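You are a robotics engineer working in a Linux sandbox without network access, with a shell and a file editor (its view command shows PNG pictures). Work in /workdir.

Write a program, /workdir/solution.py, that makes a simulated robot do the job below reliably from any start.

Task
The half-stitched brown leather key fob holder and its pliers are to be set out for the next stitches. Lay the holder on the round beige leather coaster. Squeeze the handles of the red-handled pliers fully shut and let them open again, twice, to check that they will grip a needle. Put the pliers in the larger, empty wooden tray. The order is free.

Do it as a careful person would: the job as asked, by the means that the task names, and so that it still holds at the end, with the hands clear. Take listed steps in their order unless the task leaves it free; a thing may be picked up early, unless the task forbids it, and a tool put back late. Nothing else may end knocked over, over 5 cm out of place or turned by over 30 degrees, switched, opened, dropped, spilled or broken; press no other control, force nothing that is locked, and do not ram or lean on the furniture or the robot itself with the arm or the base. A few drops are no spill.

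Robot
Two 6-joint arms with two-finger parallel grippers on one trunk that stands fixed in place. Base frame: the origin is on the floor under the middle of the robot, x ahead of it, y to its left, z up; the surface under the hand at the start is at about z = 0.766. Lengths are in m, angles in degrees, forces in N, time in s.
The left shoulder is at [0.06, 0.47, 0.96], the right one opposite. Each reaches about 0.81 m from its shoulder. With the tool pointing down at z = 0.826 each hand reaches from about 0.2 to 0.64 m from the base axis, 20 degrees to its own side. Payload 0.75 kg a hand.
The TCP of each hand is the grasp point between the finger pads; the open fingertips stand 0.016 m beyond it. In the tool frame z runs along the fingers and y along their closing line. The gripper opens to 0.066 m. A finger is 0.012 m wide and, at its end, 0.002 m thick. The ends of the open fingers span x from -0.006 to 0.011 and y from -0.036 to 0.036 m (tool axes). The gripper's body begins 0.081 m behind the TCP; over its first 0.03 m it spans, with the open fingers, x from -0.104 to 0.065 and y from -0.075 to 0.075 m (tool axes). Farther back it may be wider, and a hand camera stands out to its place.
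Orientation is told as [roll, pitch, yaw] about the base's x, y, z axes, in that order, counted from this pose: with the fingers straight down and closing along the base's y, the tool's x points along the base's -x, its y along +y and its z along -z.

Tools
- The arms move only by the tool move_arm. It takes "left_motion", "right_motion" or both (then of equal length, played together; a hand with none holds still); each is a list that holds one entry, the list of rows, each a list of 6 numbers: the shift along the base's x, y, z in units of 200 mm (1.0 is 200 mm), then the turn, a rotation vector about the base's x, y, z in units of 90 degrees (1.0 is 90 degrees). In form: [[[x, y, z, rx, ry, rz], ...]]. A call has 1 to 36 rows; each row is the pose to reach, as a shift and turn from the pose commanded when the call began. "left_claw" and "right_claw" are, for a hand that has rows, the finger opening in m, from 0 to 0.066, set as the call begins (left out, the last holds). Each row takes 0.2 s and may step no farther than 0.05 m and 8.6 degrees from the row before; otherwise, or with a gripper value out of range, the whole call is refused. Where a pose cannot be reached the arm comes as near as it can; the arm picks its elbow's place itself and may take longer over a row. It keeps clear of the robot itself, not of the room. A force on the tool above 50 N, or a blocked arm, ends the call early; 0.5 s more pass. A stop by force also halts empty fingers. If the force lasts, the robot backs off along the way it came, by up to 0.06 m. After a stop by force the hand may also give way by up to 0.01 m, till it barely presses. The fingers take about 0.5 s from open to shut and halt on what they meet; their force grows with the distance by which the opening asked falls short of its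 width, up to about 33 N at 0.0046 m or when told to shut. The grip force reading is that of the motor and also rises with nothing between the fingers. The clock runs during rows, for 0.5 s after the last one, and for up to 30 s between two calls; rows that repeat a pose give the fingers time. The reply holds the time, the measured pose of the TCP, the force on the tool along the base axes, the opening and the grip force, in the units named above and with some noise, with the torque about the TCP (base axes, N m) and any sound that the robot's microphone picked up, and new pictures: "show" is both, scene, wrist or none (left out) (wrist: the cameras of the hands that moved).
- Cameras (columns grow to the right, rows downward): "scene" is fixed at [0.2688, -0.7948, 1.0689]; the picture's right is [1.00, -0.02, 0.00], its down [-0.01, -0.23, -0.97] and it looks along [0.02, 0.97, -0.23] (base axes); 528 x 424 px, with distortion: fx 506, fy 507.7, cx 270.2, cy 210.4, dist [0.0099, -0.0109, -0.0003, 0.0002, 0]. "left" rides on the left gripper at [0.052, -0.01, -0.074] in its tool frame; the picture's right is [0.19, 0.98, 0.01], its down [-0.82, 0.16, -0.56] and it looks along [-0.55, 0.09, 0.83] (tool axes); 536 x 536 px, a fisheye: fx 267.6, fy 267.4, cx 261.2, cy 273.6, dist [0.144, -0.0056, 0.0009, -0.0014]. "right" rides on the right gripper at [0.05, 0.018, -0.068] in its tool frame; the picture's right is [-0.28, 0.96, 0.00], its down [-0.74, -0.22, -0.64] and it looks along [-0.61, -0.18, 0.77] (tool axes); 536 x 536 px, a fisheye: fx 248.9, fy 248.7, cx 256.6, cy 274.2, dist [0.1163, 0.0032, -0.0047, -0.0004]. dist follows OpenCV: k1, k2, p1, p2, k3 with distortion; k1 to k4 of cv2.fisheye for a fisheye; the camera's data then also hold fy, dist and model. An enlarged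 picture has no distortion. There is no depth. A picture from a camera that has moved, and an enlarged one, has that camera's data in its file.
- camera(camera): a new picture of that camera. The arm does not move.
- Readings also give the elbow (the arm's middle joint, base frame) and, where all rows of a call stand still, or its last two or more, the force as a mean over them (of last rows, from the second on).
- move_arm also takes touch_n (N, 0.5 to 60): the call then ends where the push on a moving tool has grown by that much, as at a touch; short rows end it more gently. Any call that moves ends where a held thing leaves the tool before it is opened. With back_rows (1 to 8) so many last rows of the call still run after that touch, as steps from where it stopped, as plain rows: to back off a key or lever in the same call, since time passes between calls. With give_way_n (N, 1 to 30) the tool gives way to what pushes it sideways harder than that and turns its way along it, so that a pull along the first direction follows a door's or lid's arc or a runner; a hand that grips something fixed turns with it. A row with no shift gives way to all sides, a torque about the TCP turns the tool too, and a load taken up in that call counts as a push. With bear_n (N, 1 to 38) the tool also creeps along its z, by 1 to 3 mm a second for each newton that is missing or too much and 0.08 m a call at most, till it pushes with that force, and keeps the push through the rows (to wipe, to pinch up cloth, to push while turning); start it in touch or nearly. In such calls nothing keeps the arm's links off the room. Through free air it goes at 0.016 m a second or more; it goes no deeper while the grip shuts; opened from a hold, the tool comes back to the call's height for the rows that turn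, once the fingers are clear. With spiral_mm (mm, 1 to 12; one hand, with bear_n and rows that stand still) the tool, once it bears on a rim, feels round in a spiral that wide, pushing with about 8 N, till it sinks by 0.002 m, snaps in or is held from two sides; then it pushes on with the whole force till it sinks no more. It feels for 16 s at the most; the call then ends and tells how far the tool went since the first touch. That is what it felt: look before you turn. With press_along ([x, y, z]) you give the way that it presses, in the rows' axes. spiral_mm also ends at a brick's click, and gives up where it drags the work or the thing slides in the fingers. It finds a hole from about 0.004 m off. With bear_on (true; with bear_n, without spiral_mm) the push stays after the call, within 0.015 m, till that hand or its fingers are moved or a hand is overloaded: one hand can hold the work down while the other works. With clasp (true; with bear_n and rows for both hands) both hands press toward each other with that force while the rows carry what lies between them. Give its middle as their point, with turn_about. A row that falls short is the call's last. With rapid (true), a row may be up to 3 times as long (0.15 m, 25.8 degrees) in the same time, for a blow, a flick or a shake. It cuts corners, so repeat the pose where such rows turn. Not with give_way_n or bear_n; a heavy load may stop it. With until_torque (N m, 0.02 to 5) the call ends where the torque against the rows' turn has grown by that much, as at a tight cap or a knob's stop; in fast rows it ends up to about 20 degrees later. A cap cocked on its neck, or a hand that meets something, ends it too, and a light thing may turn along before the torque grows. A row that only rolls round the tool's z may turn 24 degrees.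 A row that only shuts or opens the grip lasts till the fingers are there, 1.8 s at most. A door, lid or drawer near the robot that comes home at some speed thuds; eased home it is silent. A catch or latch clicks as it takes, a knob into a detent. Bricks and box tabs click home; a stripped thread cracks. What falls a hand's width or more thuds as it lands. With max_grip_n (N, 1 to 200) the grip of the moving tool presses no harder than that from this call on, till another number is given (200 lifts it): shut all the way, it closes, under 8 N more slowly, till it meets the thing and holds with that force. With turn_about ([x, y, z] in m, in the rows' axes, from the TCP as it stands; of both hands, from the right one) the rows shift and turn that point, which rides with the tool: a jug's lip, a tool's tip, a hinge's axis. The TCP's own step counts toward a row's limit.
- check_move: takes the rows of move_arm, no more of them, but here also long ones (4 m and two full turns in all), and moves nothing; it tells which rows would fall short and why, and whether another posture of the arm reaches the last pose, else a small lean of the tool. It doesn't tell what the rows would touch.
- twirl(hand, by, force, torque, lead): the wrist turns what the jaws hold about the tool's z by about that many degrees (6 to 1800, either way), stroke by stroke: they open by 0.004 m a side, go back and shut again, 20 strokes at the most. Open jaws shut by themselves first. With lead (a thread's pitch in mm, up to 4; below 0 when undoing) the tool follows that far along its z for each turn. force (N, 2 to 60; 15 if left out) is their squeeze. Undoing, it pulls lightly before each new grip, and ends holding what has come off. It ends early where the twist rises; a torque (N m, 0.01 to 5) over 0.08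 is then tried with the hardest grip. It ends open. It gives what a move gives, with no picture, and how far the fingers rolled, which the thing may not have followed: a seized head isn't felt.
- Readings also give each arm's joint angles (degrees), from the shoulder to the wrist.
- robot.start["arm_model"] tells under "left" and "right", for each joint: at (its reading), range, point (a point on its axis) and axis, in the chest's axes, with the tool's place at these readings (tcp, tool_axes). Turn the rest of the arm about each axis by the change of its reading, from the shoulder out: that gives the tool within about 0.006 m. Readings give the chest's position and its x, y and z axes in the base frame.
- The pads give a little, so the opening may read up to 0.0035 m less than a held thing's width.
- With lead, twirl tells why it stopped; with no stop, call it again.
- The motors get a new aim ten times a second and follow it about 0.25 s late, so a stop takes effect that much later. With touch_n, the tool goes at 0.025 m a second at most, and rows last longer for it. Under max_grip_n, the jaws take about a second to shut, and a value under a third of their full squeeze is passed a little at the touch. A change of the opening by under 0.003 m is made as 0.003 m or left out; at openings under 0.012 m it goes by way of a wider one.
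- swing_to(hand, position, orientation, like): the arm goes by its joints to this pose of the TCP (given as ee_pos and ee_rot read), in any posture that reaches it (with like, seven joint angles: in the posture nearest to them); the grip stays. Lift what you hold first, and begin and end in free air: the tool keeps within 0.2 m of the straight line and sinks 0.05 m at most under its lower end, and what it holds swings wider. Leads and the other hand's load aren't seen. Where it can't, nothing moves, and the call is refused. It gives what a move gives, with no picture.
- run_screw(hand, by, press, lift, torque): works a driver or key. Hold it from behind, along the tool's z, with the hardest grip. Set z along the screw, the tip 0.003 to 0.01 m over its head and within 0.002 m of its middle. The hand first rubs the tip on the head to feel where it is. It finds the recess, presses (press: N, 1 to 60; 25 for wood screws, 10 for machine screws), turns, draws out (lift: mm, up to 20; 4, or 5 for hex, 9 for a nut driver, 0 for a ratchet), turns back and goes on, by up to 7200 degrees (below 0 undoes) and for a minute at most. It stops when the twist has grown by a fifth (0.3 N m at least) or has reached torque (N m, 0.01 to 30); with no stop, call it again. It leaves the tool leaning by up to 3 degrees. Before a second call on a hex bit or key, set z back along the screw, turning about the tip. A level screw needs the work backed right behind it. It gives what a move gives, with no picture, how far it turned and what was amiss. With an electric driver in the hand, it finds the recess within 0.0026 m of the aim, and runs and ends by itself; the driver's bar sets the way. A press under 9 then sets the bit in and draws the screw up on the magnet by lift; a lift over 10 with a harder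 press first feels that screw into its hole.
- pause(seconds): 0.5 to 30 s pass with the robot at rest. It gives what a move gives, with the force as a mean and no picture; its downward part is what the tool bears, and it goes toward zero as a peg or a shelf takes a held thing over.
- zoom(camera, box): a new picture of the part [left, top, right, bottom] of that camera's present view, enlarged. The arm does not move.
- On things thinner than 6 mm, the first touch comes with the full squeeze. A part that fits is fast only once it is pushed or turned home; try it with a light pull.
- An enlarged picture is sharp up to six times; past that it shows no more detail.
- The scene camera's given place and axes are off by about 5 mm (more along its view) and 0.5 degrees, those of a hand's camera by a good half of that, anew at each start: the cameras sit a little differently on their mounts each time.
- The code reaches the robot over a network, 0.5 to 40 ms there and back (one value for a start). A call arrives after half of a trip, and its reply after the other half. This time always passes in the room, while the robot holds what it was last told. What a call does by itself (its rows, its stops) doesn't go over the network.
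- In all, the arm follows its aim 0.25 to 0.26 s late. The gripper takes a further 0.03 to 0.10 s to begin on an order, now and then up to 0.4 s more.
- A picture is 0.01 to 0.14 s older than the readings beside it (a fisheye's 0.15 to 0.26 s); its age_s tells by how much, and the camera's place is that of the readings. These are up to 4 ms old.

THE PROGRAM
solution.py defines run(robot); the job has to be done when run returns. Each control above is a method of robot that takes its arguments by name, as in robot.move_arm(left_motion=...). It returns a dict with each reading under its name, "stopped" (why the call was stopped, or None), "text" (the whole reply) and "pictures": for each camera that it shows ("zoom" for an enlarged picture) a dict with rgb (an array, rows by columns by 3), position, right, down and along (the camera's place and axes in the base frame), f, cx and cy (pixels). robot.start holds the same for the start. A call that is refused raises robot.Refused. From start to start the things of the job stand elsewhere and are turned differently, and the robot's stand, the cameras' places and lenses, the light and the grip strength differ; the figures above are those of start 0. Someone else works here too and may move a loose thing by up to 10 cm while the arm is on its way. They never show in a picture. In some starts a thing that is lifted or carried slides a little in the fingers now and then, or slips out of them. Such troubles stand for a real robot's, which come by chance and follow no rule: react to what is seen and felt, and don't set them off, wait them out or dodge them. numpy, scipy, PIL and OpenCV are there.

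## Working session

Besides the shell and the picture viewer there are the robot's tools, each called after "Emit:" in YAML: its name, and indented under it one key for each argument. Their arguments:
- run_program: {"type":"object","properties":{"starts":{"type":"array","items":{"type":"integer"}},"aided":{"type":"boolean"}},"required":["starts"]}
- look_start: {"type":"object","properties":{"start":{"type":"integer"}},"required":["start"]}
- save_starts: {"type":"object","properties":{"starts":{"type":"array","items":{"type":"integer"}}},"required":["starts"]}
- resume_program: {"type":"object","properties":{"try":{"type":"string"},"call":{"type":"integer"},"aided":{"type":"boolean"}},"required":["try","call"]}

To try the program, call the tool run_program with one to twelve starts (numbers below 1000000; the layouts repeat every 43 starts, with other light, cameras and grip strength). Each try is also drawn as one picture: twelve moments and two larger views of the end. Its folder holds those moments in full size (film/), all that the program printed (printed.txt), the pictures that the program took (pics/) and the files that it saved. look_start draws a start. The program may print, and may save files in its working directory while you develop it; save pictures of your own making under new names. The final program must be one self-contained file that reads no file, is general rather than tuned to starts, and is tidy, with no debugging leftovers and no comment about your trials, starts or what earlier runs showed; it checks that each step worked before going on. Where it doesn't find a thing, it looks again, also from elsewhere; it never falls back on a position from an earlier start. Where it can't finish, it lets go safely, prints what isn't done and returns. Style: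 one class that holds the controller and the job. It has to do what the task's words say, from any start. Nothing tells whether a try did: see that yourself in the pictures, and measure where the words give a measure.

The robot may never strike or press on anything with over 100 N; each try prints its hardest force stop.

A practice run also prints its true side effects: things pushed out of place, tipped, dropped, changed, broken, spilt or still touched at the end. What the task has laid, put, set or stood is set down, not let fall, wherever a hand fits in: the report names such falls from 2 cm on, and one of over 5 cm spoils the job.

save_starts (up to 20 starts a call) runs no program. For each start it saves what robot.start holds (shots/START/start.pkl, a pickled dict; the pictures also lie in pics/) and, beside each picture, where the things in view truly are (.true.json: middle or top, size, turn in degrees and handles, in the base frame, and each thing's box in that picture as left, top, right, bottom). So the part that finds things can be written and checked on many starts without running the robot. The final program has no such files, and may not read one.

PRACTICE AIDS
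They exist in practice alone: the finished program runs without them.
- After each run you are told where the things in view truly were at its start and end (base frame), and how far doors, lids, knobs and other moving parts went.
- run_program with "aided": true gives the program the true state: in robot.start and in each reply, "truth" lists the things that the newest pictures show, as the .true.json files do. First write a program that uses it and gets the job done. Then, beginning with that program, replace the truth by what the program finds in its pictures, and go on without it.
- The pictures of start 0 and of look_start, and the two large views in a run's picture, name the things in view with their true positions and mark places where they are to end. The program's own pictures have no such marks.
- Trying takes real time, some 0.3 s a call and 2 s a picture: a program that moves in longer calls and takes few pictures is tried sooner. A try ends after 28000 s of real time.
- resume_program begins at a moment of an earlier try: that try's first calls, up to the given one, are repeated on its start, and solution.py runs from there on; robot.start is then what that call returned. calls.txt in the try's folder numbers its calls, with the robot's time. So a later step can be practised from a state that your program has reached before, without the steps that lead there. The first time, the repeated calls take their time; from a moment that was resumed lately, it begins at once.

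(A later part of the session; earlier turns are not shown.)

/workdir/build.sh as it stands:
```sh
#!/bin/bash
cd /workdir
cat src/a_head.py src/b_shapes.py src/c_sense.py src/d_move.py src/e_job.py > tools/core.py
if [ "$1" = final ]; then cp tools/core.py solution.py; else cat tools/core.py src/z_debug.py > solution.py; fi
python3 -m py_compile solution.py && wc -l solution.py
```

```bash
cd /workdir && for s in 203 108; do echo == $s; grep "holder" runs/034_start$s/log.txt | cut -c1-150 | head -10; done; cp /tmp/z_debug_plain.py src/z_debug.py; ./build.sh final; cp solution.py final_v3.py; awk 'length>120' solution.py; diff final_v2.py solution.py; grep -n -i "truth\|debug\|pickle\|open(" solution.py; ls runs | sed 's/.*start//' | sort -n | uniq | tr '\n' ' '
```

```text
== 203
[32 t58] see holder right 6 xy [640.1  80.1] yaw 37.6 size 1.101 lift 0.0 score 0.70/0.70 seen 1.00 [0.34, 0.21, 0.0]
[32 t58] see holder left 6 xy [659.2  62.9] yaw 38.3 size 1.068 lift 0.0 score 0.66/0.66 seen 1.00 [0.34, 0.32, 0.0]
[86 t180]   not confirmed holder xy [733.3  62.4] yaw 42.9 size 1.042 lift 0.0 score 0.03/0.03 seen 1.00
[86 t180] see holder right 1 xy [640.4  80.4] yaw 37.9 size 1.098 lift 0.0 score 0.76/0.76 seen 1.00 [0.42, 0.25, 0.25]
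[91 t194]   not confirmed holder xy [647.3  81.7] yaw 40.4 size 1.260 lift 0.0 score 0.00/0.00 seen 1.00
[91 t194] see holder left 1 xy [658.5  61.9] yaw 38.1 size 1.088 lift 0.0 score 0.64/0.64 seen 1.00 [0.51, 0.23, 0.23]
[91 t194] plan holder left [ -2.   4.   0. -27.  51. -10.] 35.67 on_the_way xy [458.5  21.9] yaw -21.9 size 1.088 lift 0.0
[93 t199] plan holder left [ -2.   4.   0. -27.  51. -10.] 35.67 on_the_way xy [458.5  21.9] yaw -21.9 size 1.088 lift 0.0
[96 t207] same holder left 1 xy [657.7  62.6] yaw 36.4 size 1.117 lift 0.0 score 0.74/0.74 seen 1.00 []
[96 t207] plan holder left [ -3.   4.   0. -24.  51. -10.] 31.68 on_the_way xy [457.7  22.6] yaw -23.6 size 1.117 lift 0.0
== 108
[32 t58] see holder right 6 xy [657.6 125.7] yaw 40.3 size 1.071 lift 0.0 score 0.74/0.74 seen 1.00 [0.35, 0.28, 0.26]
[32 t58] see holder left 6 xy [663.1 135. ] yaw 41.6 size 1.073 lift 0.0 score 0.70/0.70 seen 1.00 [0.4, 0.39, 0.28]
[87 t183]   not confirmed holder xy [741.7  96.9] yaw 41.9 size 1.178 lift 0.0 score 0.03/0.03 seen 1.00
[87 t183] see holder right 1 xy [660.8 131.8] yaw 41.2 size 1.112 lift 0.0 score 0.76/0.76 seen 0.99 [0.33, 0.29, 0.29]
[92 t197] same holder left 1 xy [663.6 135.2] yaw 42.0 size 1.071 lift 0.0 score 0.66/0.66 seen 1.00 []
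[92 t197] plan holder left [ -6.   4.   0. -15.  45. -10.] 20.26 on_the_way xy [583.6  75.2] yaw -18.0 size 1.071 lift 0.0
[94 t202] plan holder left [ -6.   4.   0. -15.  45. -10.] 20.26 on_the_way xy [583.6  75.2] yaw -18.0 size 1.071 lift 0.0
[97 t210] same holder left 1 xy [665.3 135.9] yaw 41.5 size 1.076 lift 0.0 score 0.62/0.86 seen 0.51 []
[97 t210] plan holder left [ -6.   4.   0. -15.  45. -10.] 20.21 on_the_way xy [585.3  75.9] yaw -18.5 size 1.076 lift 0.0
[99 t215] same holder left 1 xy [665.2 135.9] yaw 41.1 size 1.087 lift 0.0 score 0.83/0.83 seen 0.90 []
1265 solution.py
361c361
< def hold(name, spots, opening, widths, force=200, max_skew=6, rolls=(-3, 0, 3)):
---
> def hold(name, spots, opening, widths, force=200, max_skew=6, pitches=range(-30, 46, 5), rolls=(-3, 0, 3)):
364c364
<                                                  np.arange(-30, 51, 5), rolls).T
---
>                                                  pitches, rolls).T
379c379
< def holder_hold(widths, **limits):
---
> def holder_hold(widths, x=-0.012, **limits):
383c383
<         grasps.x = (np.where(grasps.skew > 7 * DEG, 0.016, -0.012) - 0.012 * np.tan(grasps.skew)
---
>         grasps.x = (np.where(grasps.skew > 7 * DEG, 0.016, x) - 0.012 * np.tan(grasps.skew)
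393c393,396
< EDGE_AND_DOME = holder_hold((0.043, 0.063), max_skew=30, rolls=(-10, 10))
---
> EDGE_AND_DOME = holder_hold((0.043, 0.063), max_skew=24, rolls=(-10, 10))
> # For the last of the arms' reach, the hand leans till its body all but meets the bench.
> FAR_EDGES = holder_hold(BOTH_EDGES.widths, x=-0.024, max_skew=3, pitches=range(45, 54, 2))
> FAR_EDGE_AND_DOME = holder_hold(EDGE_AND_DOME.widths, max_skew=30, pitches=range(45, 54, 2), rolls=(-12, -10, 10, 12))
904c907
<         beneath = np.where(depth_inside(tray, body[..., :2]) > -0.035, rim, arm.bench + 0.018)
---
>         beneath = np.where(depth_inside(tray, body[..., :2]) > -0.035, rim, arm.bench + 0.01)
961c964,965
<         return [(BOTH_EDGES, self.on_coaster), (BOTH_EDGES, self.on_the_way), (EDGE_AND_DOME, self.on_the_way)]
---
>         grips = (BOTH_EDGES, EDGE_AND_DOME, FAR_EDGES, FAR_EDGE_AND_DOME)
>         return [(BOTH_EDGES, self.on_coaster)] + [(grip, self.on_the_way) for grip in grips]
1149a1154,1161
>     def hand_for(self, name):
>         """The hand that is to take a thing; before it counts as out of reach, each hand has a look of its own."""
>         with suppress(LookupError):
>             return self.choose(self.ways(name)).hand
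>         for hand in self.hands:
>             self.inspect(hand, name)
>         return self.choose(self.ways(name)).hand
> 
1152c1164
<         hand = self.choose(self.ways(name)).hand
---
>         hand = self.hand_for(name)
0 1 2 3 4 5 6 7 8 9 10 11 12 13 14 15 16 17 18 19 20 21 22 23 24 25 26 27 28 29 30 31 32 33 34 35 36 37 38 39 43 44 45 47 49 50 51 53 55 57 58 62 63 65 68 69 70 71 72 74 75 76 79 80 88 108 111 114 117 160 203 
```

```bash
cd /workdir && grep -h "plan pliers" runs/02[3-7]_*/log.txt | grep -c " 50\. .*\]" ; grep -h "plan pliers" runs/02[3-7]_*/log.txt | sed 's/.*plan pliers [a-z]* \[//; s/\].*//' | awk '{print $5}' | sort -n | uniq -c | tr '\n' ';'; cmp solution.py final_v3.py && echo same
```

```text
0
      5 -10.;     26 -5.;     34 0.;      9 5.;      1 10.;      3 35.;same
```

Emit:
run_program:
  starts: [40,41,42,4301,4302,4303,4305,4306,4308,4309,4311,4312]

```text
start 40: the program ran to its end; ended at 326 s after 158 calls; force stops 0; side effects: none; picture: runs/035_start40/film.png
truly, at the start (base frame, m): leather key fob holder middle [0.627, 0.038, 0.849], turned -150.0 degrees; leather coaster blank middle [0.346, 0.268, 0.839], turned 86.0 degrees; pliers handle middle [0.405, 0.083, 0.842], turned to 11.0 degrees (shut 11.0, open 0.0); needle-nose pliers middle [0.386, 0.102, 0.842], turned -154.0 degrees; finished work tray middle [0.397, -0.258, 0.849], turned -74.0 degrees; thread burner middle [0.563, -0.2, 0.846], turned -68.0 degrees; thread burner button middle [0.568, -0.213, 0.855], slid to -0.0 (shut 0.0, open 0.002); broken needle point middle [0.503, 0.191, 0.837], turned -111.0 degrees; waxed thread middle [0.613, -0.038, 0.838]; clamp screw middle [0.608, 0.357, 0.926], turned to 0.0 degrees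 (shut 0.0, open 720.0); opened needle packet middle [0.593, 0.277, 0.838], its own corners [[0.555, 0.312, 0.837], [0.561, 0.236, 0.837], [0.63, 0.242, 0.837], [0.625, 0.317, 0.837]], 100% lying open; thread spool middle [0.625, -0.349, 0.86], turned -80.0 degrees; bone folder middle [0.63, 0.193, 0.84], turned -27.0 degrees; lid middle [0.447, -0.504, 0.954], turned 144.0 degrees; pencil middle [0.707, -0.221, 0.841], turned -179.0 degrees; ballpoint pen middle [0.734, -0.066, 0.841], turned 158.0 degrees
truly, at the end (base frame, m): leather key fob holder middle [0.347, 0.269, 0.853], turned 109.0 degrees; leather coaster blank middle [0.346, 0.268, 0.839], turned 86.0 degrees; pliers handle middle [0.41, -0.25, 0.848], turned to 11.0 degrees (shut 11.0, open 0.0); needle-nose pliers middle [0.389, -0.267, 0.847], turned -71.0 degrees; finished work tray middle [0.392, -0.259, 0.849], turned -73.0 degrees; lid middle [0.447, -0.504, 0.954], turned 144.0 degrees; car key fob lock button middle [0.335, 0.283, 0.857], slid to -0.0 (shut 0.0, open 0.001); car key fob unlock button middle [0.349, 0.287, 0.857], slid to -0.0 (shut 0.0, open 0.001); black dye bottle middle [0.447, -0.504, 0.898], turned 144.0 degrees; car key fob middle [0.348, 0.266, 0.85], turned 109.0 degrees; thread tail middle [0.323, 0.224, 0.841]; clamp jaw middle [0.613, 0.439, 0.928], slid to 0.0 (shut 0.0, open 0.008); clamp screw middle [0.608, 0.357, 0.926], turned to 0.0 degrees (shut 0.0, open 720.0); leather wallet back middle [0.571, -0.535, 0.84], turned -89.0 degrees; thread spool middle [0.625, -0.349, 0.86], turned -80.0 degrees; opened needle packet middle [0.593, 0.277, 0.838], its own corners [[0.555, 0.312, 0.837], [0.561, 0.236, 0.837], [0.63, 0.242, 0.837], [0.625, 0.317, 0.837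]], 100% lying open
truly, parts that move: pliers handle turns from 11 (shut) to 0 (open) degrees: 11 at the start, -0 to 11 on the way, 11 at the end; thread burner button slides from 0 (shut) to 2 (open) mm: -0 at the start, -0 to -0 on the way, -0 at the end; clamp screw turns from 0 (shut) to 720 (open) degrees: 0 at the start, 0 to 0 on the way, 0 at the end; clamp jaw slides from 0 (shut) to 8 (open) mm: 0 at the start, 0 to 0 on the way, 0 at the end; car key fob unlock button slides from 0 (shut) to 1 (open) mm: -0 at the start, -0 to -0 on the way, -0 at the end; car key fob lock button slides from 0 (shut) to 1 (open) mm: -0 at the start, -0 to -0 on the way, -0 at the end

start 41: the program ran to its end; ended at 306 s after 154 calls; force stops 0; side effects: none; picture: runs/035_start41/film.png
truly, at the start (base frame, m): leather key fob holder middle [0.594, 0.028, 0.792], turned -151.0 degrees; leather coaster blank middle [0.305, 0.161, 0.782], turned 88.0 degrees; pliers handle middle [0.334, 0.067, 0.785], turned to 11.0 degrees (shut 11.0, open 0.0); needle-nose pliers middle [0.329, 0.091, 0.785], turned 173.0 degrees; finished work tray middle [0.359, -0.16, 0.792], turned 25.0 degrees; clamp screw middle [0.581, 0.322, 0.863], turned to 0.0 degrees (shut 0.0, open 720.0); thread burner button middle [0.499, -0.269, 0.797], slid to -0.0 (shut 0.0, open 0.002); lid middle [0.466, 0.481, 0.91], turned -64.0 degrees; thread burner middle [0.501, -0.256, 0.789], turned -100.0 degrees; waxed thread middle [0.513, -0.016, 0.782]; opened needle packet middle [0.566, 0.248, 0.781], its own corners [[0.532, 0.281, 0.781], [0.536, 0.211, 0.781], [0.6, 0.215, 0.781], [0.596, 0.285, 0.781]], 100% lying open; clamp jaw middle [0.587, 0.397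, 0.864], slid to 0.0 (shut 0.0, open 0.008); harness needle middle [0.559, -0.073, 0.781], turned 141.0 degrees; edge gum bottle middle [0.466, 0.481, 0.847], turned -64.0 degrees; bone folder middle [0.599, 0.171, 0.783], turned -28.0 degrees; harness needle middle [0.605, -0.104, 0.781], turned -116.0 degrees
truly, at the end (base frame, m): leather key fob holder middle [0.303, 0.163, 0.796], turned -44.0 degrees; leather coaster blank middle [0.302, 0.162, 0.782], turned 89.0 degrees; pliers handle middle [0.366, -0.173, 0.791], turned to 11.0 degrees (shut 11.0, open 0.0); needle-nose pliers middle [0.352, -0.152, 0.79], turned -164.0 degrees; finished work tray middle [0.361, -0.151, 0.792], turned 25.0 degrees; lid middle [0.466, 0.481, 0.91], turned -64.0 degrees; edge gum bottle middle [0.466, 0.481, 0.847], turned -64.0 degrees; waxed thread middle [0.433, 0.032, 0.784]; thread burner middle [0.501, -0.256, 0.789], turned -100.0 degrees; thread burner button middle [0.499, -0.269, 0.797], slid to -0.0 (shut 0.0, open 0.002); waxed thread middle [0.46, 0.082, 0.783]; harness needle middle [0.584, -0.074, 0.781], turned -89.0 degrees; car key fob unlock button middle [0.309, 0.147, 0.8], slid to -0.0 (shut 0.0, open 0.001); car key fob lock button middle [0.318, 0.157, 0.8], slid to -0.0 (shut 0.0, open 0.001); car key fob middle [0.3, 0.165, 0.793], turned -43.0 degrees; clamp jaw middle [0.587, 0.397, 0.864], slid to 0.0 (shut 0.0, open 0.008)
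truly, parts that move: pliers handle turns from 11 (shut) to 0 (open) degrees: 11 at the start, -0 to 11 on the way, 11 at the end; clamp screw turns from 0 (shut) to 720 (open) degrees: 0 at the start, 0 to 0 on the way, 0 at the end; thread burner button slides from 0 (shut) to 2 (open) mm: -0 at the start, -0 to -0 on the way, -0 at the end; clamp jaw slides from 0 (shut) to 8 (open) mm: 0 at the start, 0 to 0 on the way, 0 at the end; car key fob unlock button slides from 0 (shut) to 1 (open) mm: -0 at the start, -0 to -0 on the way, -0 at the end; car key fob lock button slides from 0 (shut) to 1 (open) mm: -0 at the start, -0 to -0 on the way, -0 at the end

start 42: the program did not end by itself; ended at 58 s after 32 calls; force stops 0; side effects: none; picture: runs/035_start42/film.png
truly, at the start (base frame, m): leather key fob holder middle [0.631, 0.128, 0.866], turned -142.0 degrees; leather coaster blank middle [0.317, 0.312, 0.856], turned 31.0 degrees; pliers handle middle [0.318, 0.162, 0.859], turned to 11.0 degrees (shut 11.0, open 0.0); needle-nose pliers middle [0.339, 0.143, 0.859], turned 29.0 degrees; finished work tray middle [0.402, -0.242, 0.867], turned 168.0 degrees; spare harness needle middle [0.487, 0.23, 0.854], turned -48.0 degrees; spare harness needle middle [0.499, 0.267, 0.854], turned -100.0 degrees; broken needle point middle [0.509, 0.214, 0.854], turned -39.0 degrees; waxed thread middle [0.575, 0.045, 0.854]; thread burner middle [0.573, -0.176, 0.863], turned -35.0 degrees; thread burner button middle [0.584, -0.184, 0.873], slid to -0.0 (shut 0.0, open 0.002); spare harness needle middle [0.551, 0.174, 0.854], turned -65.0 degrees; car key fob unlock button middle [0.613, 0.124, 0.871], slid to -0.0 (shut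 0.0, open 0.001); clamp screw middle [0.565, 0.449, 0.945], turned to 0.0 degrees (shut 0.0, open 720.0); car key fob lock button middle [0.622, 0.112, 0.871], slid to -0.0 (shut 0.0, open 0.001); opened needle packet middle [0.561, 0.365, 0.854], its own corners [[0.518, 0.395, 0.854], [0.535, 0.319, 0.854], [0.605, 0.335, 0.854], [0.588, 0.41, 0.854]], 100% lying open
truly, at the end (base frame, m): leather key fob holder middle [0.631, 0.128, 0.866], turned -142.0 degrees; leather coaster blank middle [0.317, 0.312, 0.856], turned 31.0 degrees; pliers handle middle [0.318, 0.162, 0.859], turned to 11.0 degrees (shut 11.0, open 0.0); needle-nose pliers middle [0.339, 0.143, 0.859], turned 29.0 degrees; finished work tray middle [0.402, -0.242, 0.867], turned 168.0 degrees; pen pot middle [0.458, -0.516, 0.903], turned 5.0 degrees; clamp screw middle [0.565, 0.449, 0.945], turned to 0.0 degrees (shut 0.0, open 720.0); clamp jaw middle [0.558, 0.532, 0.947], slid to 0.0 (shut 0.0, open 0.009); spare harness needle middle [0.499, 0.267, 0.854], turned -100.0 degrees; spare harness needle middle [0.487, 0.23, 0.854], turned -48.0 degrees; opened needle packet middle [0.561, 0.365, 0.854], its own corners [[0.518, 0.395, 0.854], [0.535, 0.319, 0.854], [0.605, 0.335, 0.854], [0.588, 0.41, 0.854]], 100% lying open; broken needle point middle [0.509, 0.214, 0.854], turned -39.0 degrees; bone folder middle [0.611, 0.285, 0.857], turned -19.0 degrees; spare harness needle middle [0.551, 0.174, 0.854], turned -65.0 degrees; thread burner middle [0.573, -0.176, 0.863], turned -35.0 degrees; leather offcut middle [0.655, 0.476, 0.855], turned -66.0 degrees
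truly, parts that move: pliers handle turns from 11 (shut) to 0 (open) degrees: 11 at the start, 11 to 11 on the way, 11 at the end; thread burner button slides from 0 (shut) to 2 (open) mm: -0 at the start, -0 to -0 on the way, -0 at the end; car key fob unlock button slides from 0 (shut) to 1 (open) mm: -0 at the start, -0 to -0 on the way, -0 at the end; clamp screw turns from 0 (shut) to 720 (open) degrees: 0 at the start, 0 to 0 on the way, 0 at the end; car key fob lock button slides from 0 (shut) to 1 (open) mm: -0 at the start, -0 to -0 on the way, -0 at the end; clamp jaw slides from 0 (shut) to 9 (open) mm: 0 at the start, 0 to 0 on the way, 0 at the end

start 4301: the program ran to its end; ended at 304 s after 145 calls; force stops 0; side effects: none; picture: runs/035_start4301/film.png
truly, at the start (base frame, m): leather key fob holder middle [0.724, 0.216, 0.867], turned -146.0 degrees; leather coaster blank middle [0.496, 0.415, 0.857], turned -78.0 degrees; pliers handle middle [0.362, 0.174, 0.86], turned to 11.0 degrees (shut 11.0, open 0.0); needle-nose pliers middle [0.373, 0.2, 0.86], turned 137.0 degrees; finished work tray middle [0.487, -0.095, 0.869], turned -66.0 degrees; thread burner button middle [0.683, -0.019, 0.874], slid to -0.0 (shut 0.0, open 0.002); waxed thread middle [0.652, 0.146, 0.857]; thread burner middle [0.693, -0.009, 0.864], turned -132.0 degrees; spare harness needle middle [0.617, 0.259, 0.855], turned -109.0 degrees
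truly, at the end (base frame, m): leather key fob holder middle [0.497, 0.416, 0.871], turned -179.0 degrees; leather coaster blank middle [0.497, 0.416, 0.857], turned -79.0 degrees; pliers handle middle [0.476, -0.11, 0.867], turned to 11.0 degrees (shut 11.0, open 0.0); needle-nose pliers middle [0.5, -0.096, 0.866], turned 100.0 degrees; finished work tray middle [0.488, -0.095, 0.869], turned -66.0 degrees; car key fob lock button middle [0.481, 0.409, 0.876], slid to -0.0 (shut 0.0, open 0.001); car key fob unlock button middle [0.48, 0.424, 0.876], slid to -0.0 (shut 0.0, open 0.001); lid middle [0.574, -0.364, 1.014], turned -58.0 degrees; car key fob middle [0.5, 0.417, 0.868], turned -179.0 degrees; lid middle [0.469, 0.642, 0.991], turned 104.0 degrees; thread tail middle [0.509, 0.361, 0.858]; edge gum bottle middle [0.574, -0.364, 0.937], turned -58.0 degrees; saddle tan dye bottle middle [0.469, 0.642, 0.925], turned 104.0 degrees; spare harness needle middle [0.609, 0.301, 0.855], turned -159.0 degrees; broken needle point middle [0.629, 0.343, 0.855], turned -123.0 degrees; waxed thread middle [0.599, 0.222, 0.856]
truly, parts that move: pliers handle turns from 11 (shut) to 0 (open) degrees: 11 at the start, -0 to 11 on the way, 11 at the end; thread burner button slides from 0 (shut) to 2 (open) mm: -0 at the start, -0 to -0 on the way, -0 at the end; clamp screw turns from 0 (shut) to 720 (open) degrees: 0 at the start, 0 to 0 on the way, 0 at the end; clamp jaw slides from 0 (shut) to 9 (open) mm: 0 at the start, 0 to 0 on the way, 0 at the end; car key fob unlock button slides from 0 (shut) to 1 (open) mm: -0 at the start, -0 to -0 on the way, -0 at the end; car key fob lock button slides from 0 (shut) to 1 (open) mm: -0 at the start, -0 to -0 on the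 way, -0 at the end; burnisher spindle turns from 0 (shut) to 360 (open) degrees: 0 at the start, 0 to 0 on the way, 0 at the end; burnisher switch turns from -13 (shut) to 13 (open) degrees: -13 at the start, -13 to -13 on the way, -13 at the end

start 4302: the program ran to its end; ended at 357 s after 176 calls; force stops 0; side effects: none; picture: runs/035_start4302/film.png
truly, at the start (base frame, m): leather key fob holder middle [0.635, 0.1, 0.794], turned -141.0 degrees; leather coaster blank middle [0.362, 0.249, 0.785], turned -20.0 degrees; pliers handle middle [0.355, 0.149, 0.788], turned to 11.0 degrees (shut 11.0, open 0.0); needle-nose pliers middle [0.354, 0.124, 0.787], turned -22.0 degrees; finished work tray middle [0.401, -0.279, 0.795], turned -40.0 degrees; clamp screw middle [0.568, 0.386, 0.865], turned to 0.0 degrees (shut 0.0, open 720.0); opened needle packet middle [0.566, 0.311, 0.784], its own corners [[0.527, 0.337, 0.783], [0.544, 0.269, 0.783], [0.606, 0.285, 0.783], [0.589, 0.352, 0.783]], 100% lying open; bone folder middle [0.613, 0.241, 0.786], turned -18.0 degrees; clamp jaw middle [0.559, 0.461, 0.867], slid to 0.0 (shut 0.0, open 0.008); leather offcut middle [0.635, 0.388, 0.784], turned -56.0 degrees; waxed thread middle [0.572, 0.004, 0.785]; glue spatula middle [0.712, 0.313, 0.786], turned 4.0 degrees; beeswax cake middle [0.711, 0.372, 0.791], turned -14.0 degrees; leather offcut middle [0.531, 0.56, 0.784], turned 34.0 degrees; thread burner middle [0.589, -0.111, 0.791], turned -12.0 degrees; lid middle [0.799, 0.232, 0.902], turned -130.0 degrees
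truly, at the end (base frame, m): leather key fob holder middle [0.363, 0.247, 0.798], turned 126.0 degrees; leather coaster blank middle [0.364, 0.248, 0.785], turned -20.0 degrees; pliers handle middle [0.414, -0.252, 0.793], turned to 11.0 degrees (shut 11.0, open 0.0); needle-nose pliers middle [0.415, -0.277, 0.793], turned -16.0 degrees; finished work tray middle [0.402, -0.278, 0.795], turned -40.0 degrees; car key fob unlock button middle [0.359, 0.264, 0.802], slid to -0.0 (shut 0.0, open 0.001); car key fob lock button middle [0.348, 0.256, 0.802], slid to -0.0 (shut 0.0, open 0.001); car key fob middle [0.364, 0.246, 0.795], turned 126.0 degrees; lid middle [0.559, -0.471, 0.902], turned -153.0 degrees; clamp jaw middle [0.559, 0.461, 0.867], slid to 0.0 (shut 0.0, open 0.008); clamp screw middle [0.568, 0.386, 0.865], turned to 0.0 degrees (shut 0.0, open 720.0); saddle tan dye bottle middle [0.559, -0.471, 0.845], turned -153.0 degrees; leather offcut middle [0.531, 0.56, 0.784], turned 34.0 degrees; opened needle packet middle [0.566, 0.311, 0.784], its own corners [[0.527, 0.337, 0.783], [0.544, 0.269, 0.783], [0.606, 0.285, 0.783], [0.589, 0.352, 0.783]], 100% lying open; spare harness needle middle [0.526, 0.222, 0.783], turned -49.0 degrees; leather offcut middle [0.635, 0.388, 0.784], turned -56.0 degrees
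truly, parts that move: pliers handle turns from 11 (shut) to 0 (open) degrees: 11 at the start, -0 to 11 on the way, 11 at the end; clamp screw turns from 0 (shut) to 720 (open) degrees: 0 at the start, 0 to 0 on the way, 0 at the end; clamp jaw slides from 0 (shut) to 8 (open) mm: 0 at the start, 0 to 0 on the way, 0 at the end; thread burner button slides from 0 (shut) to 2 (open) mm: -0 at the start, -0 to -0 on the way, -0 at the end; car key fob unlock button slides from 0 (shut) to 1 (open) mm: -0 at the start, -0 to -0 on the way, -0 at the end; red key loop ring turns from -140 (shut) to 140 (open) degrees: -0 at the start, -0 to -0 on the way, -0 at the end; car key fob lock button slides from 0 (shut) to 1 (open) mm: -0 at the start, -0 to -0 on the way, -0 at the end

start 4303: the program ran to its end; ended at 254 s after 126 calls; force stops 0; side effects: none; picture: runs/035_start4303/film.png
truly, at the start (base frame, m): leather key fob holder middle [0.571, 0.031, 0.765], turned -142.0 degrees; leather coaster blank middle [0.413, 0.152, 0.756], turned -77.0 degrees; pliers handle middle [0.393, -0.007, 0.759], turned to 11.0 degrees (shut 11.0, open 0.0); needle-nose pliers middle [0.412, -0.021, 0.758], turned 35.0 degrees; finished work tray middle [0.363, -0.259, 0.766], turned 81.0 degrees; clamp screw middle [0.513, 0.308, 0.833], turned to 0.0 degrees (shut 0.0, open 720.0); spare harness needle middle [0.464, 0.074, 0.755], turned -128.0 degrees; thread burner button middle [0.495, -0.241, 0.771], slid to -0.0 (shut 0.0, open 0.002); spare harness needle middle [0.483, 0.074, 0.755], turned -98.0 degrees; thread burner middle [0.499, -0.229, 0.762], turned -109.0 degrees; spare harness needle middle [0.509, 0.084, 0.755], turned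 -105.0 degrees; opened needle packet middle [0.51, 0.236, 0.755], its own corners [[0.473, 0.262, 0.754], [0.488, 0.196, 0.754], [0.548, 0.21, 0.754], [0.533, 0.275, 0.754]], 100% lying open; bone folder middle [0.554, 0.167, 0.757], turned -19.0 degrees; waxed thread middle [0.514, -0.054, 0.755]; clamp jaw middle [0.507, 0.38, 0.835], slid to 0.0 (shut 0.0, open 0.007); lid middle [0.573, -0.339, 0.86], turned 53.0 degrees
truly, at the end (base frame, m): leather key fob holder middle [0.412, 0.153, 0.769], turned -123.0 degrees; leather coaster blank middle [0.413, 0.153, 0.756], turned -77.0 degrees; pliers handle middle [0.367, -0.253, 0.764], turned to 11.0 degrees (shut 11.0, open 0.0); needle-nose pliers middle [0.391, -0.254, 0.764], turned 68.0 degrees; finished work tray middle [0.36, -0.253, 0.766], turned 79.0 degrees; clamp jaw middle [0.507, 0.38, 0.835], slid to 0.0 (shut 0.0, open 0.007); lid middle [0.5, -0.513, 0.86], turned -179.0 degrees; clamp screw middle [0.513, 0.308, 0.833], turned to 0.0 degrees (shut 0.0, open 720.0); black dye bottle middle [0.5, -0.513, 0.809], turned -179.0 degrees; leather offcut middle [0.509, 0.48, 0.756], turned 35.0 degrees; lid middle [0.573, -0.339, 0.86], turned 53.0 degrees; car key fob unlock button middle [0.399, 0.143, 0.772], slid to -0.0 (shut 0.0, open 0.001); car key fob middle [0.413, 0.155, 0.766], turned -122.0 degrees; opened needle packet middle [0.51, 0.236, 0.755], its own corners [[0.473, 0.262, 0.754], [0.488, 0.196, 0.754], [0.548, 0.21, 0.754], [0.533, 0.275, 0.754]], 100% lying open; car key fob lock button middle [0.409, 0.137, 0.772], slid to -0.0 (shut 0.0, open 0.001); saddle tan dye bottle middle [0.573, -0.339, 0.809], turned 53.0 degrees
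truly, parts that move: pliers handle turns from 11 (shut) to 0 (open) degrees: 11 at the start, -0 to 11 on the way, 11 at the end; clamp screw turns from 0 (shut) to 720 (open) degrees: 0 at the start, 0 to 0 on the way, 0 at the end; thread burner button slides from 0 (shut) to 2 (open) mm: -0 at the start, -0 to -0 on the way, -0 at the end; clamp jaw slides from 0 (shut) to 7 (open) mm: 0 at the start, 0 to 0 on the way, 0 at the end; car key fob lock button slides from 0 (shut) to 1 (open) mm: -0 at the start, -0 to -0 on the way, -0 at the end; car key fob unlock button slides from 0 (shut) to 1 (open) mm: -0 at the start, -0 to -0 on the way, -0 at the end; burnisher switch turns from -13 (shut) to 13 (open) degrees: -13 at the start, -13 to -13 on the way, -13 at the end; burnisher spindle turns from 0 (shut) to 360 (open) degrees: 0 at the start, 0 to 0 on the way, 0 at the end

start 4305: the program ran to its end; ended at 311 s after 147 calls; force stops 0; side effects: none; picture: runs/035_start4305/film.png
truly, at the start (base frame, m): leather key fob holder middle [0.672, 0.19, 0.862], turned -140.0 degrees; leather coaster blank middle [0.45, 0.364, 0.851], turned -156.0 degrees; pliers handle middle [0.366, 0.141, 0.854], turned to 11.0 degrees (shut 11.0, open 0.0); needle-nose pliers middle [0.363, 0.113, 0.854], turned -26.0 degrees; finished work tray middle [0.427, -0.15, 0.862], turned 136.0 degrees; clamp screw middle [0.595, 0.506, 0.94], turned to 0.0 degrees (shut 0.0, open 720.0); pen pot middle [0.4, 0.595, 0.904], turned 163.0 degrees; opened needle packet middle [0.594, 0.423, 0.85], its own corners [[0.55, 0.451, 0.849], [0.57, 0.376, 0.849], [0.638, 0.394, 0.849], [0.618, 0.469, 0.849]], 100% lying open; clamp jaw middle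 [0.585, 0.589, 0.942], slid to 0.0 (shut 0.0, open 0.009); bone folder middle [0.647, 0.346, 0.852], turned -17.0 degrees; glue spatula middle [0.71, 0.455, 0.852], turned -23.0 degrees; leather offcut middle [0.55, 0.663, 0.851], turned 21.0 degrees; leather offcut middle [0.718, 0.493, 0.851], turned -40.0 degrees; waxed thread middle [0.623, 0.11, 0.85]; thread tail middle [0.68, 0.148, 0.85]; thread burner button middle [0.655, -0.138, 0.868], slid to -0.0 (shut 0.0, open 0.002)
truly, at the end (base frame, m): leather key fob holder middle [0.446, 0.365, 0.866], turned 164.0 degrees; leather coaster blank middle [0.451, 0.364, 0.851], turned -156.0 degrees; pliers handle middle [0.428, -0.149, 0.861], turned to 11.0 degrees (shut 11.0, open 0.0); needle-nose pliers middle [0.412, -0.171, 0.86], turned -56.0 degrees; finished work tray middle [0.436, -0.149, 0.862], turned 134.0 degrees; car key fob lock button middle [0.428, 0.363, 0.87], slid to -0.0 (shut 0.0, open 0.001); car key fob unlock button middle [0.432, 0.377, 0.87], slid to -0.0 (shut 0.0, open 0.001); car key fob middle [0.449, 0.365, 0.863], turned 164.0 degrees; pen pot middle [0.4, 0.595, 0.904], turned 163.0 degrees; thread tail middle [0.436, 0.31, 0.853]; lid middle [0.551, -0.38, 0.976], turned 138.0 degrees; saddle tan dye bottle middle [0.551, -0.38, 0.915], turned 138.0 degrees; clamp screw middle [0.595, 0.506, 0.94], turned to 0.0 degrees (shut 0.0, open 720.0); clamp jaw middle [0.585, 0.589, 0.942], slid to 0.0 (shut 0.0, open 0.009); opened needle packet middle [0.594, 0.423, 0.85], its own corners [[0.55, 0.451, 0.849], [0.57, 0.376, 0.849], [0.638, 0.394, 0.849], [0.618, 0.469, 0.849]], 100% lying open; waxed thread middle [0.539, 0.174, 0.851]
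truly, parts that move: pliers handle turns from 11 (shut) to 0 (open) degrees: 11 at the start, -0 to 11 on the way, 11 at the end; clamp screw turns from 0 (shut) to 720 (open) degrees: 0 at the start, 0 to 0 on the way, 0 at the end; clamp jaw slides from 0 (shut) to 9 (open) mm: 0 at the start, 0 to 0 on the way, 0 at the end; thread burner button slides from 0 (shut) to 2 (open) mm: -0 at the start, -0 to -0 on the way, -0 at the end; car key fob unlock button slides from 0 (shut) to 1 (open) mm: -0 at the start, -0 to -0 on the way, -0 at the end; car key fob lock button slides from 0 (shut) to 1 (open) mm: -0 at the start, -0 to -0 on the way, -0 at the end

start 4306: the program ran to its end; ended at 312 s after 151 calls; force stops 0; side effects: none; picture: runs/035_start4306/film.png
truly, at the start (base frame, m): leather key fob holder middle [0.589, 0.015, 0.855], turned -148.0 degrees; leather coaster blank middle [0.413, 0.21, 0.844], turned -139.0 degrees; pliers handle middle [0.344, -0.019, 0.848], turned to 11.0 degrees (shut 11.0, open 0.0); needle-nose pliers middle [0.344, 0.008, 0.847], turned 162.0 degrees; finished work tray middle [0.307, -0.23, 0.856], turned 173.0 degrees; spare harness needle middle [0.458, 0.11, 0.843], turned -126.0 degrees; waxed thread middle [0.536, -0.109, 0.844]; thread burner middle [0.524, -0.293, 0.851], turned -63.0 degrees; spare harness needle middle [0.478, 0.071, 0.843], turned -88.0 degrees; thread burner button middle [0.53, -0.305, 0.861], slid to -0.0 (shut 0.0, open 0.002); harness needle middle [0.575, -0.119, 0.843], turned 28.0 degrees; car key fob unlock button middle [0.571, 0.012, 0.859], slid to -0.0 (shut 0.0, open 0.001); lid middle [0.535, -0.422, 1.0], turned 154.0 degrees; thread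 tail middle [0.59, -0.027, 0.843]; car key fob middle [0.591, 0.016, 0.852], turned -148.0 degrees; edge gum bottle middle [0.535, -0.422, 0.924], turned 154.0 degrees
truly, at the end (base frame, m): leather key fob holder middle [0.413, 0.21, 0.859], turned 151.0 degrees; leather coaster blank middle [0.413, 0.209, 0.844], turned -139.0 degrees; pliers handle middle [0.313, -0.244, 0.854], turned to 11.0 degrees (shut 11.0, open 0.0); needle-nose pliers middle [0.305, -0.218, 0.854], turned 179.0 degrees; finished work tray middle [0.308, -0.229, 0.856], turned 173.0 degrees; lid middle [0.535, -0.422, 1.0], turned 154.0 degrees; edge gum bottle middle [0.535, -0.422, 0.924], turned 154.0 degrees; car key fob unlock button middle [0.402, 0.225, 0.863], slid to -0.0 (shut 0.0, open 0.001); clamp jaw middle [0.558, 0.413, 0.933], slid to 0.0 (shut 0.0, open 0.008); car key fob lock button middle [0.395, 0.212, 0.863], slid to -0.0 (shut 0.0, open 0.001); clamp screw middle [0.556, 0.331, 0.932], turned to 0.0 degrees (shut 0.0, open 720.0); car key fob middle [0.415, 0.209, 0.856], turned 151.0 degrees; leather offcut middle [0.522, 0.514, 0.844], turned 64.0 degrees; thread burner button middle [0.53, -0.305, 0.861], slid to -0.0 (shut 0.0, open 0.002); thread burner middle [0.524, -0.293, 0.851], turned -63.0 degrees; thread tail middle [0.399, 0.157, 0.846]
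truly, parts that move: pliers handle turns from 11 (shut) to 0 (open) degrees: 11 at the start, -0 to 11 on the way, 11 at the end; thread burner button slides from 0 (shut) to 2 (open) mm: -0 at the start, -0 to -0 on the way, -0 at the end; car key fob unlock button slides from 0 (shut) to 1 (open) mm: -0 at the start, -0 to -0 on the way, -0 at the end; clamp jaw slides from 0 (shut) to 8 (open) mm: 0 at the start, 0 to 0 on the way, 0 at the end; clamp screw turns from 0 (shut) to 720 (open) degrees: 0 at the start, 0 to 0 on the way, 0 at the end; car key fob lock button slides from 0 (shut) to 1 (open) mm: -0 at the start, -0 to -0 on the way, -0 at the end

start 4308: the program ran to its end; ended at 329 s after 169 calls; force stops 0; side effects: none; picture: runs/035_start4308/film.png
truly, at the start (base frame, m): leather key fob holder middle [0.63, 0.094, 0.856], turned -144.0 degrees; leather coaster blank middle [0.388, 0.256, 0.846], turned -138.0 degrees; pliers handle middle [0.391, -0.02, 0.849], turned to 11.0 degrees (shut 11.0, open 0.0); needle-nose pliers middle [0.391, -0.047, 0.849], turned -19.0 degrees; finished work tray middle [0.415, -0.222, 0.856], turned -175.0 degrees; thread burner middle [0.551, -0.201, 0.853], turned -84.0 degrees; thread burner button middle [0.553, -0.215, 0.862], slid to -0.0 (shut 0.0, open 0.002); waxed thread middle [0.576, 0.019, 0.844]; lid middle [0.621, -0.354, 0.976], turned -162.0 degrees; punching pad middle [0.62, 0.783, 0.878], turned -89.0 degrees; leather offcut middle [0.578, 0.603, 0.846], turned 33.0 degrees; clamp jaw middle [0.571, 0.491, 0.935], slid to 0.0 (shut 0.0, open 0.008); saddle tan dye bottle middle [0.621, -0.354, 0.913], turned -162.0 degrees; granite slab middle [0.62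, 0.783, 0.859], turned -86.0 degrees; car key fob unlock button middle [0.612, 0.09, 0.861], slid to -0.0 (shut 0.0, open 0.001); thread spool middle [0.684, -0.27, 0.866], turned -69.0 degrees
truly, at the end (base frame, m): leather key fob holder middle [0.391, 0.255, 0.86], turned 163.0 degrees; leather coaster blank middle [0.391, 0.254, 0.846], turned -139.0 degrees; pliers handle middle [0.411, -0.207, 0.855], turned to 11.0 degrees (shut 11.0, open 0.0); needle-nose pliers middle [0.425, -0.23, 0.855], turned 11.0 degrees; finished work tray middle [0.416, -0.222, 0.856], turned -175.0 degrees; car key fob unlock button middle [0.377, 0.267, 0.864], slid to -0.0 (shut 0.0, open 0.001); car key fob lock button middle [0.372, 0.254, 0.864], slid to -0.0 (shut 0.0, open 0.001); car key fob middle [0.393, 0.255, 0.857], turned 163.0 degrees; clamp screw middle [0.576, 0.409, 0.933], turned to 0.0 degrees (shut 0.0, open 720.0); clamp jaw middle [0.571, 0.491, 0.935], slid to 0.0 (shut 0.0, open 0.008); thread tail middle [0.388, 0.199, 0.848]; lid middle [0.621, -0.354, 0.976], turned -162.0 degrees; opened needle packet middle [0.569, 0.327, 0.845], its own corners [[0.528, 0.358, 0.844], [0.542, 0.283, 0.844], [0.61, 0.296, 0.844], [0.596, 0.371, 0.844]], 100% lying open; saddle tan dye bottle middle [0.621, -0.354, 0.913], turned -162.0 degrees; spare harness needle middle [0.486, 0.182, 0.845], turned -128.0 degrees; thread burner button middle [0.553, -0.215, 0.862], slid to -0.0 (shut 0.0, open 0.002)
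truly, parts that move: pliers handle turns from 11 (shut) to 0 (open) degrees: 11 at the start, -0 to 11 on the way, 11 at the end; thread burner button slides from 0 (shut) to 2 (open) mm: -0 at the start, -0 to -0 on the way, -0 at the end; clamp jaw slides from 0 (shut) to 8 (open) mm: 0 at the start, 0 to 0 on the way, 0 at the end; car key fob unlock button slides from 0 (shut) to 1 (open) mm: -0 at the start, -0 to -0 on the way, -0 at the end; clamp screw turns from 0 (shut) to 720 (open) degrees: 0 at the start, 0 to 0 on the way, 0 at the end; car key fob lock button slides from 0 (shut) to 1 (open) mm: -0 at the start, -0 to -0 on the way, -0 at the end
Trouble: the left hand was stopped: stopped in row 11 (left hand): the held thing left the tool; the commanded pose is now the measured one

start 4309: the program ran to its end; ended at 282 s after 139 calls; force stops 0; side effects: none; picture: runs/035_start4309/film.png
truly, at the start (base frame, m): leather key fob holder middle [0.553, -0.042, 0.76], turned -150.0 degrees; leather coaster blank middle [0.264, 0.073, 0.751], turned -166.0 degrees; pliers handle middle [0.404, 0.049, 0.754], turned to 11.0 degrees (shut 11.0, open 0.0); needle-nose pliers middle [0.394, 0.071, 0.754], turned -175.0 degrees; finished work tray middle [0.361, -0.264, 0.761], turned -89.0 degrees; clamp screw middle [0.534, 0.242, 0.829], turned to 0.0 degrees (shut 0.0, open 720.0); broken needle point middle [0.53, 0.06, 0.75], turned -140.0 degrees; spare harness needle middle [0.512, 0.004, 0.75], turned -137.0 degrees; opened needle packet middle [0.521, 0.17, 0.75], its own corners [[0.487, 0.201, 0.749], [0.493, 0.134, 0.749], [0.554, 0.139, 0.749], [0.549, 0.206, 0.749]], 100% lying open; bone folder middle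 [0.554, 0.096, 0.752], turned -27.0 degrees; car key fob unlock button middle [0.537, -0.043, 0.764], slid to -0.0 (shut 0.0, open 0.001); thread burner button middle [0.52, -0.27, 0.766], slid to -0.0 (shut 0.0, open 0.002); thread burner middle [0.519, -0.257, 0.757], turned -87.0 degrees; clamp jaw middle [0.538, 0.315, 0.83], slid to 0.0 (shut 0.0, open 0.007); waxed thread middle [0.507, -0.094, 0.755]; thread tail middle [0.553, -0.079, 0.75]
truly, at the end (base frame, m): leather key fob holder middle [0.265, 0.07, 0.764], turned -122.0 degrees; leather coaster blank middle [0.266, 0.072, 0.751], turned -165.0 degrees; pliers handle middle [0.376, -0.262, 0.76], turned to 11.0 degrees (shut 11.0, open 0.0); needle-nose pliers middle [0.354, -0.271, 0.759], turned -87.0 degrees; finished work tray middle [0.362, -0.264, 0.761], turned -89.0 degrees; lid middle [0.387, -0.605, 0.866], turned -175.0 degrees; black dye bottle middle [0.387, -0.605, 0.81], turned -175.0 degrees; clamp jaw middle [0.538, 0.315, 0.83], slid to 0.0 (shut 0.0, open 0.007); leather offcut middle [0.519, 0.412, 0.751], turned -26.0 degrees; clamp screw middle [0.534, 0.242, 0.829], turned to 0.0 degrees (shut 0.0, open 720.0); thread spool middle [0.55, -0.391, 0.769], turned -112.0 degrees; leather wallet back middle [0.506, -0.551, 0.752], turned -89.0 degrees; thread burner button middle [0.52, -0.27, 0.766], slid to -0.0 (shut 0.0, open 0.002); thread burner middle [0.519, -0.257, 0.757], turned -87.0 degrees; dyeing board middle [0.552, -0.554, 0.75], turned -93.0 degrees; leather offcut middle [0.6, 0.419, 0.751], turned -26.0 degrees
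truly, parts that move: pliers handle turns from 11 (shut) to 0 (open) degrees: 11 at the start, -0 to 11 on the way, 11 at the end; clamp screw turns from 0 (shut) to 720 (open) degrees: 0 at the start, 0 to 0 on the way, 0 at the end; car key fob unlock button slides from 0 (shut) to 1 (open) mm: -0 at the start, -0 to -0 on the way, -0 at the end; thread burner button slides from 0 (shut) to 2 (open) mm: -0 at the start, -0 to -0 on the way, -0 at the end; clamp jaw slides from 0 (shut) to 7 (open) mm: 0 at the start, 0 to 0 on the way, 0 at the end; car key fob lock button slides from 0 (shut) to 1 (open) mm: -0 at the start, -0 to -0 on the way, -0 at the end; red key loop rivet slides from 0 (shut) to 2 (open) mm: 0 at the start, 0 to 0 on the way, 0 at the end; red key loop ring turns from -140 (shut) to 140 (open) degrees: -0 at the start, -0 to -0 on the way, -0 at the end
Trouble: the right hand was stopped: stopped in row 5 (right hand): the held thing left the tool; the commanded pose is now the measured one

start 4311: the program ran to its end; ended at 360 s after 159 calls; force stops 0; side effects: none; picture: runs/035_start4311/film.png
truly, at the start (base frame, m): leather key fob holder middle [0.527, -0.12, 0.766], turned -153.0 degrees; leather coaster blank middle [0.301, 0.081, 0.757], turned -103.0 degrees; pliers handle middle [0.391, -0.024, 0.76], turned to 11.0 degrees (shut 11.0, open 0.0); needle-nose pliers middle [0.37, -0.012, 0.759], turned -138.0 degrees; finished work tray middle [0.256, -0.305, 0.766], turned -85.0 degrees; clamp screw middle [0.525, 0.163, 0.834], turned to 0.0 degrees (shut 0.0, open 720.0); thread burner button middle [0.487, -0.339, 0.771], slid to -0.0 (shut 0.0, open 0.002); spare harness needle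 middle [0.473, -0.055, 0.756], turned -141.0 degrees; opened needle packet middle [0.508, 0.093, 0.756], its own corners [[0.476, 0.125, 0.755], [0.478, 0.058, 0.755], [0.54, 0.06, 0.755], [0.538, 0.127, 0.755]], 100% lying open; spare harness needle middle [0.493, -0.041, 0.756], turned -117.0 degrees; thread burner middle [0.496, -0.33, 0.763], turned -136.0 degrees; bone folder middle [0.537, 0.017, 0.758], turned -31.0 degrees; waxed thread middle [0.479, -0.199, 0.758]; clamp jaw middle [0.534, 0.235, 0.836], slid to 0.0 (shut 0.0, open 0.007); harness needle middle [0.551, -0.224, 0.756], turned 13.0 degrees; car key fob unlock button middle [0.511, -0.121, 0.77], slid to -0.0 (shut 0.0, open 0.001)
truly, at the end (base frame, m): leather key fob holder middle [0.295, 0.082, 0.769], turned -143.0 degrees; leather coaster blank middle [0.303, 0.087, 0.757], turned -103.0 degrees; pliers handle middle [0.251, -0.299, 0.765], turned to 11.0 degrees (shut 11.0, open 0.0); needle-nose pliers middle [0.274, -0.294, 0.765], turned 82.0 degrees; finished work tray middle [0.257, -0.305, 0.766], turned -85.0 degrees; edge gum bottle middle [0.346, -0.586, 0.824], turned 103.0 degrees; thread spool middle [0.5, -0.466, 0.776], turned -89.0 degrees; thread burner button middle [0.487, -0.339, 0.771], slid to -0.0 (shut 0.0, open 0.002); leather offcut middle [0.491, 0.312, 0.756], turned 48.0 degrees; thread burner middle [0.496, -0.33, 0.763], turned -136.0 degrees; leather wallet back middle [0.453, -0.624, 0.758], turned -92.0 degrees; clamp jaw middle [0.534, 0.235, 0.836], slid to 0.0 (shut 0.0, open 0.007); dyeing board middle [0.496, -0.629, 0.756], turned -96.0 degrees; dye dish middle [0.57, -0.52, 0.773], turned -96.0 degrees; clamp screw middle [0.525, 0.163, 0.834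], turned to 0.0 degrees (shut 0.0, open 720.0); leather offcut middle [0.578, 0.318, 0.756], turned -52.0 degrees
truly, parts that move: pliers handle turns from 11 (shut) to 0 (open) degrees: 11 at the start, -0 to 11 on the way, 11 at the end; clamp screw turns from 0 (shut) to 720 (open) degrees: 0 at the start, 0 to 0 on the way, 0 at the end; thread burner button slides from 0 (shut) to 2 (open) mm: -0 at the start, -0 to -0 on the way, -0 at the end; clamp jaw slides from 0 (shut) to 7 (open) mm: 0 at the start, 0 to 0 on the way, 0 at the end; car key fob unlock button slides from 0 (shut) to 1 (open) mm: -0 at the start, -0 to -0 on the way, -0 at the end; car key fob lock button slides from 0 (shut) to 1 (open) mm: -0 at the start, -0 to -0 on the way, -0 at the end; burnisher spindle turns from 0 (shut) to 360 (open) degrees: 0 at the start, 0 to 0 on the way, 0 at the end; burnisher switch turns from -13 (shut) to 13 (open) degrees: -13 at the start, -13 to -13 on the way, -13 at the end

start 4312: the program ran to its end; ended at 341 s after 169 calls; force stops 0; side effects: none; picture: runs/035_start4312/film.png
truly, at the start (base frame, m): leather key fob holder middle [0.584, -0.063, 0.858], turned -148.0 degrees; leather coaster blank middle [0.419, 0.07, 0.847], turned -99.0 degrees; pliers handle middle [0.275, -0.085, 0.851], turned to 11.0 degrees (shut 11.0, open 0.0); needle-nose pliers middle [0.275, -0.112, 0.85], turned -20.0 degrees; finished work tray middle [0.354, -0.294, 0.859], turned -91.0 degrees; opened needle packet middle [0.538, 0.174, 0.846], its own corners [[0.498, 0.207, 0.846], [0.508, 0.132, 0.846], [0.577, 0.14, 0.846], [0.568, 0.216, 0.846]], 100% lying open; clamp screw middle [0.549, 0.255, 0.935],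 turned to 0.0 degrees (shut 0.0, open 720.0); bone folder middle [0.579, 0.092, 0.849], turned -25.0 degrees; thread burner middle [0.514, -0.38, 0.855], turned -87.0 degrees; lid middle [0.404, -0.544, 0.99], turned 5.0 degrees; thread burner button middle [0.515, -0.394, 0.864], slid to -0.0 (shut 0.0, open 0.002); clamp jaw middle [0.55, 0.337, 0.937], slid to 0.0 (shut 0.0, open 0.008); waxed thread middle [0.58, -0.112, 0.848]; edge gum bottle middle [0.404, -0.544, 0.92], turned 5.0 degrees; glue spatula middle [0.645, 0.185, 0.849], turned -36.0 degrees; waxed thread middle [0.66, -0.049, 0.85]
truly, at the end (base frame, m): leather key fob holder middle [0.418, 0.069, 0.862], turned -148.0 degrees; leather coaster blank middle [0.42, 0.07, 0.847], turned -99.0 degrees; pliers handle middle [0.343, -0.301, 0.857], turned to 11.0 degrees (shut 11.0, open 0.0); needle-nose pliers middle [0.367, -0.29, 0.857], turned 96.0 degrees; finished work tray middle [0.355, -0.295, 0.859], turned -91.0 degrees; lid middle [0.404, -0.544, 0.99], turned 5.0 degrees; edge gum bottle middle [0.404, -0.544, 0.92], turned 5.0 degrees; clamp jaw middle [0.55, 0.337, 0.937], slid to 0.0 (shut 0.0, open 0.008); leather offcut middle [0.513, 0.431, 0.847], turned 45.0 degrees; thread burner button middle [0.515, -0.394, 0.864], slid to -0.0 (shut 0.0, open 0.002); thread burner middle [0.514, -0.38, 0.855], turned -87.0 degrees; clamp screw middle [0.549, 0.255, 0.935], turned to 0.0 degrees (shut 0.0, open 720.0); thread spool middle [0.591, -0.438, 0.868], turned -52.0 degrees; opened needle packet middle [0.538, 0.174, 0.846], its own corners [[0.498, 0.207, 0.846], [0.508, 0.132, 0.846], [0.577, 0.14, 0.846], [0.568, 0.216, 0.846]], 100% lying open; car key fob unlock button middle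 [0.4, 0.067, 0.866], slid to -0.0 (shut 0.0, open 0.001); leather offcut middle [0.633, 0.452, 0.847], turned -21.0 degrees
truly, parts that move: pliers handle turns from 11 (shut) to 0 (open) degrees: 11 at the start, -0 to 11 on the way, 11 at the end; clamp screw turns from 0 (shut) to 720 (open) degrees: 0 at the start, 0 to 0 on the way, 0 at the end; thread burner button slides from 0 (shut) to 2 (open) mm: -0 at the start, -0 to -0 on the way, -0 at the end; clamp jaw slides from 0 (shut) to 8 (open) mm: 0 at the start, 0 to 0 on the way, 0 at the end; car key fob lock button slides from 0 (shut) to 1 (open) mm: -0 at the start, -0 to -0 on the way, -0 at the end; car key fob unlock button slides from 0 (shut) to 1 (open) mm: -0 at the start, -0 to -0 on the way, -0 at the end; burnisher spindle turns from 0 (shut) to 360 (open) degrees: 0 at the start, 0 to 0 on the way, 0 at the end; burnisher switch turns from -13 (shut) to 13 (open) degrees: -13 at the start, -13 to -13 on the way, -13 at the end
Trouble: the right hand was stopped: stopped in row 18 (right hand): the held thing left the tool; the commanded pose is now the measured one
Trouble: the right hand was stopped: stopped in row 4 (right hand): the held thing left the tool; the commanded pose is now the measured one
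```

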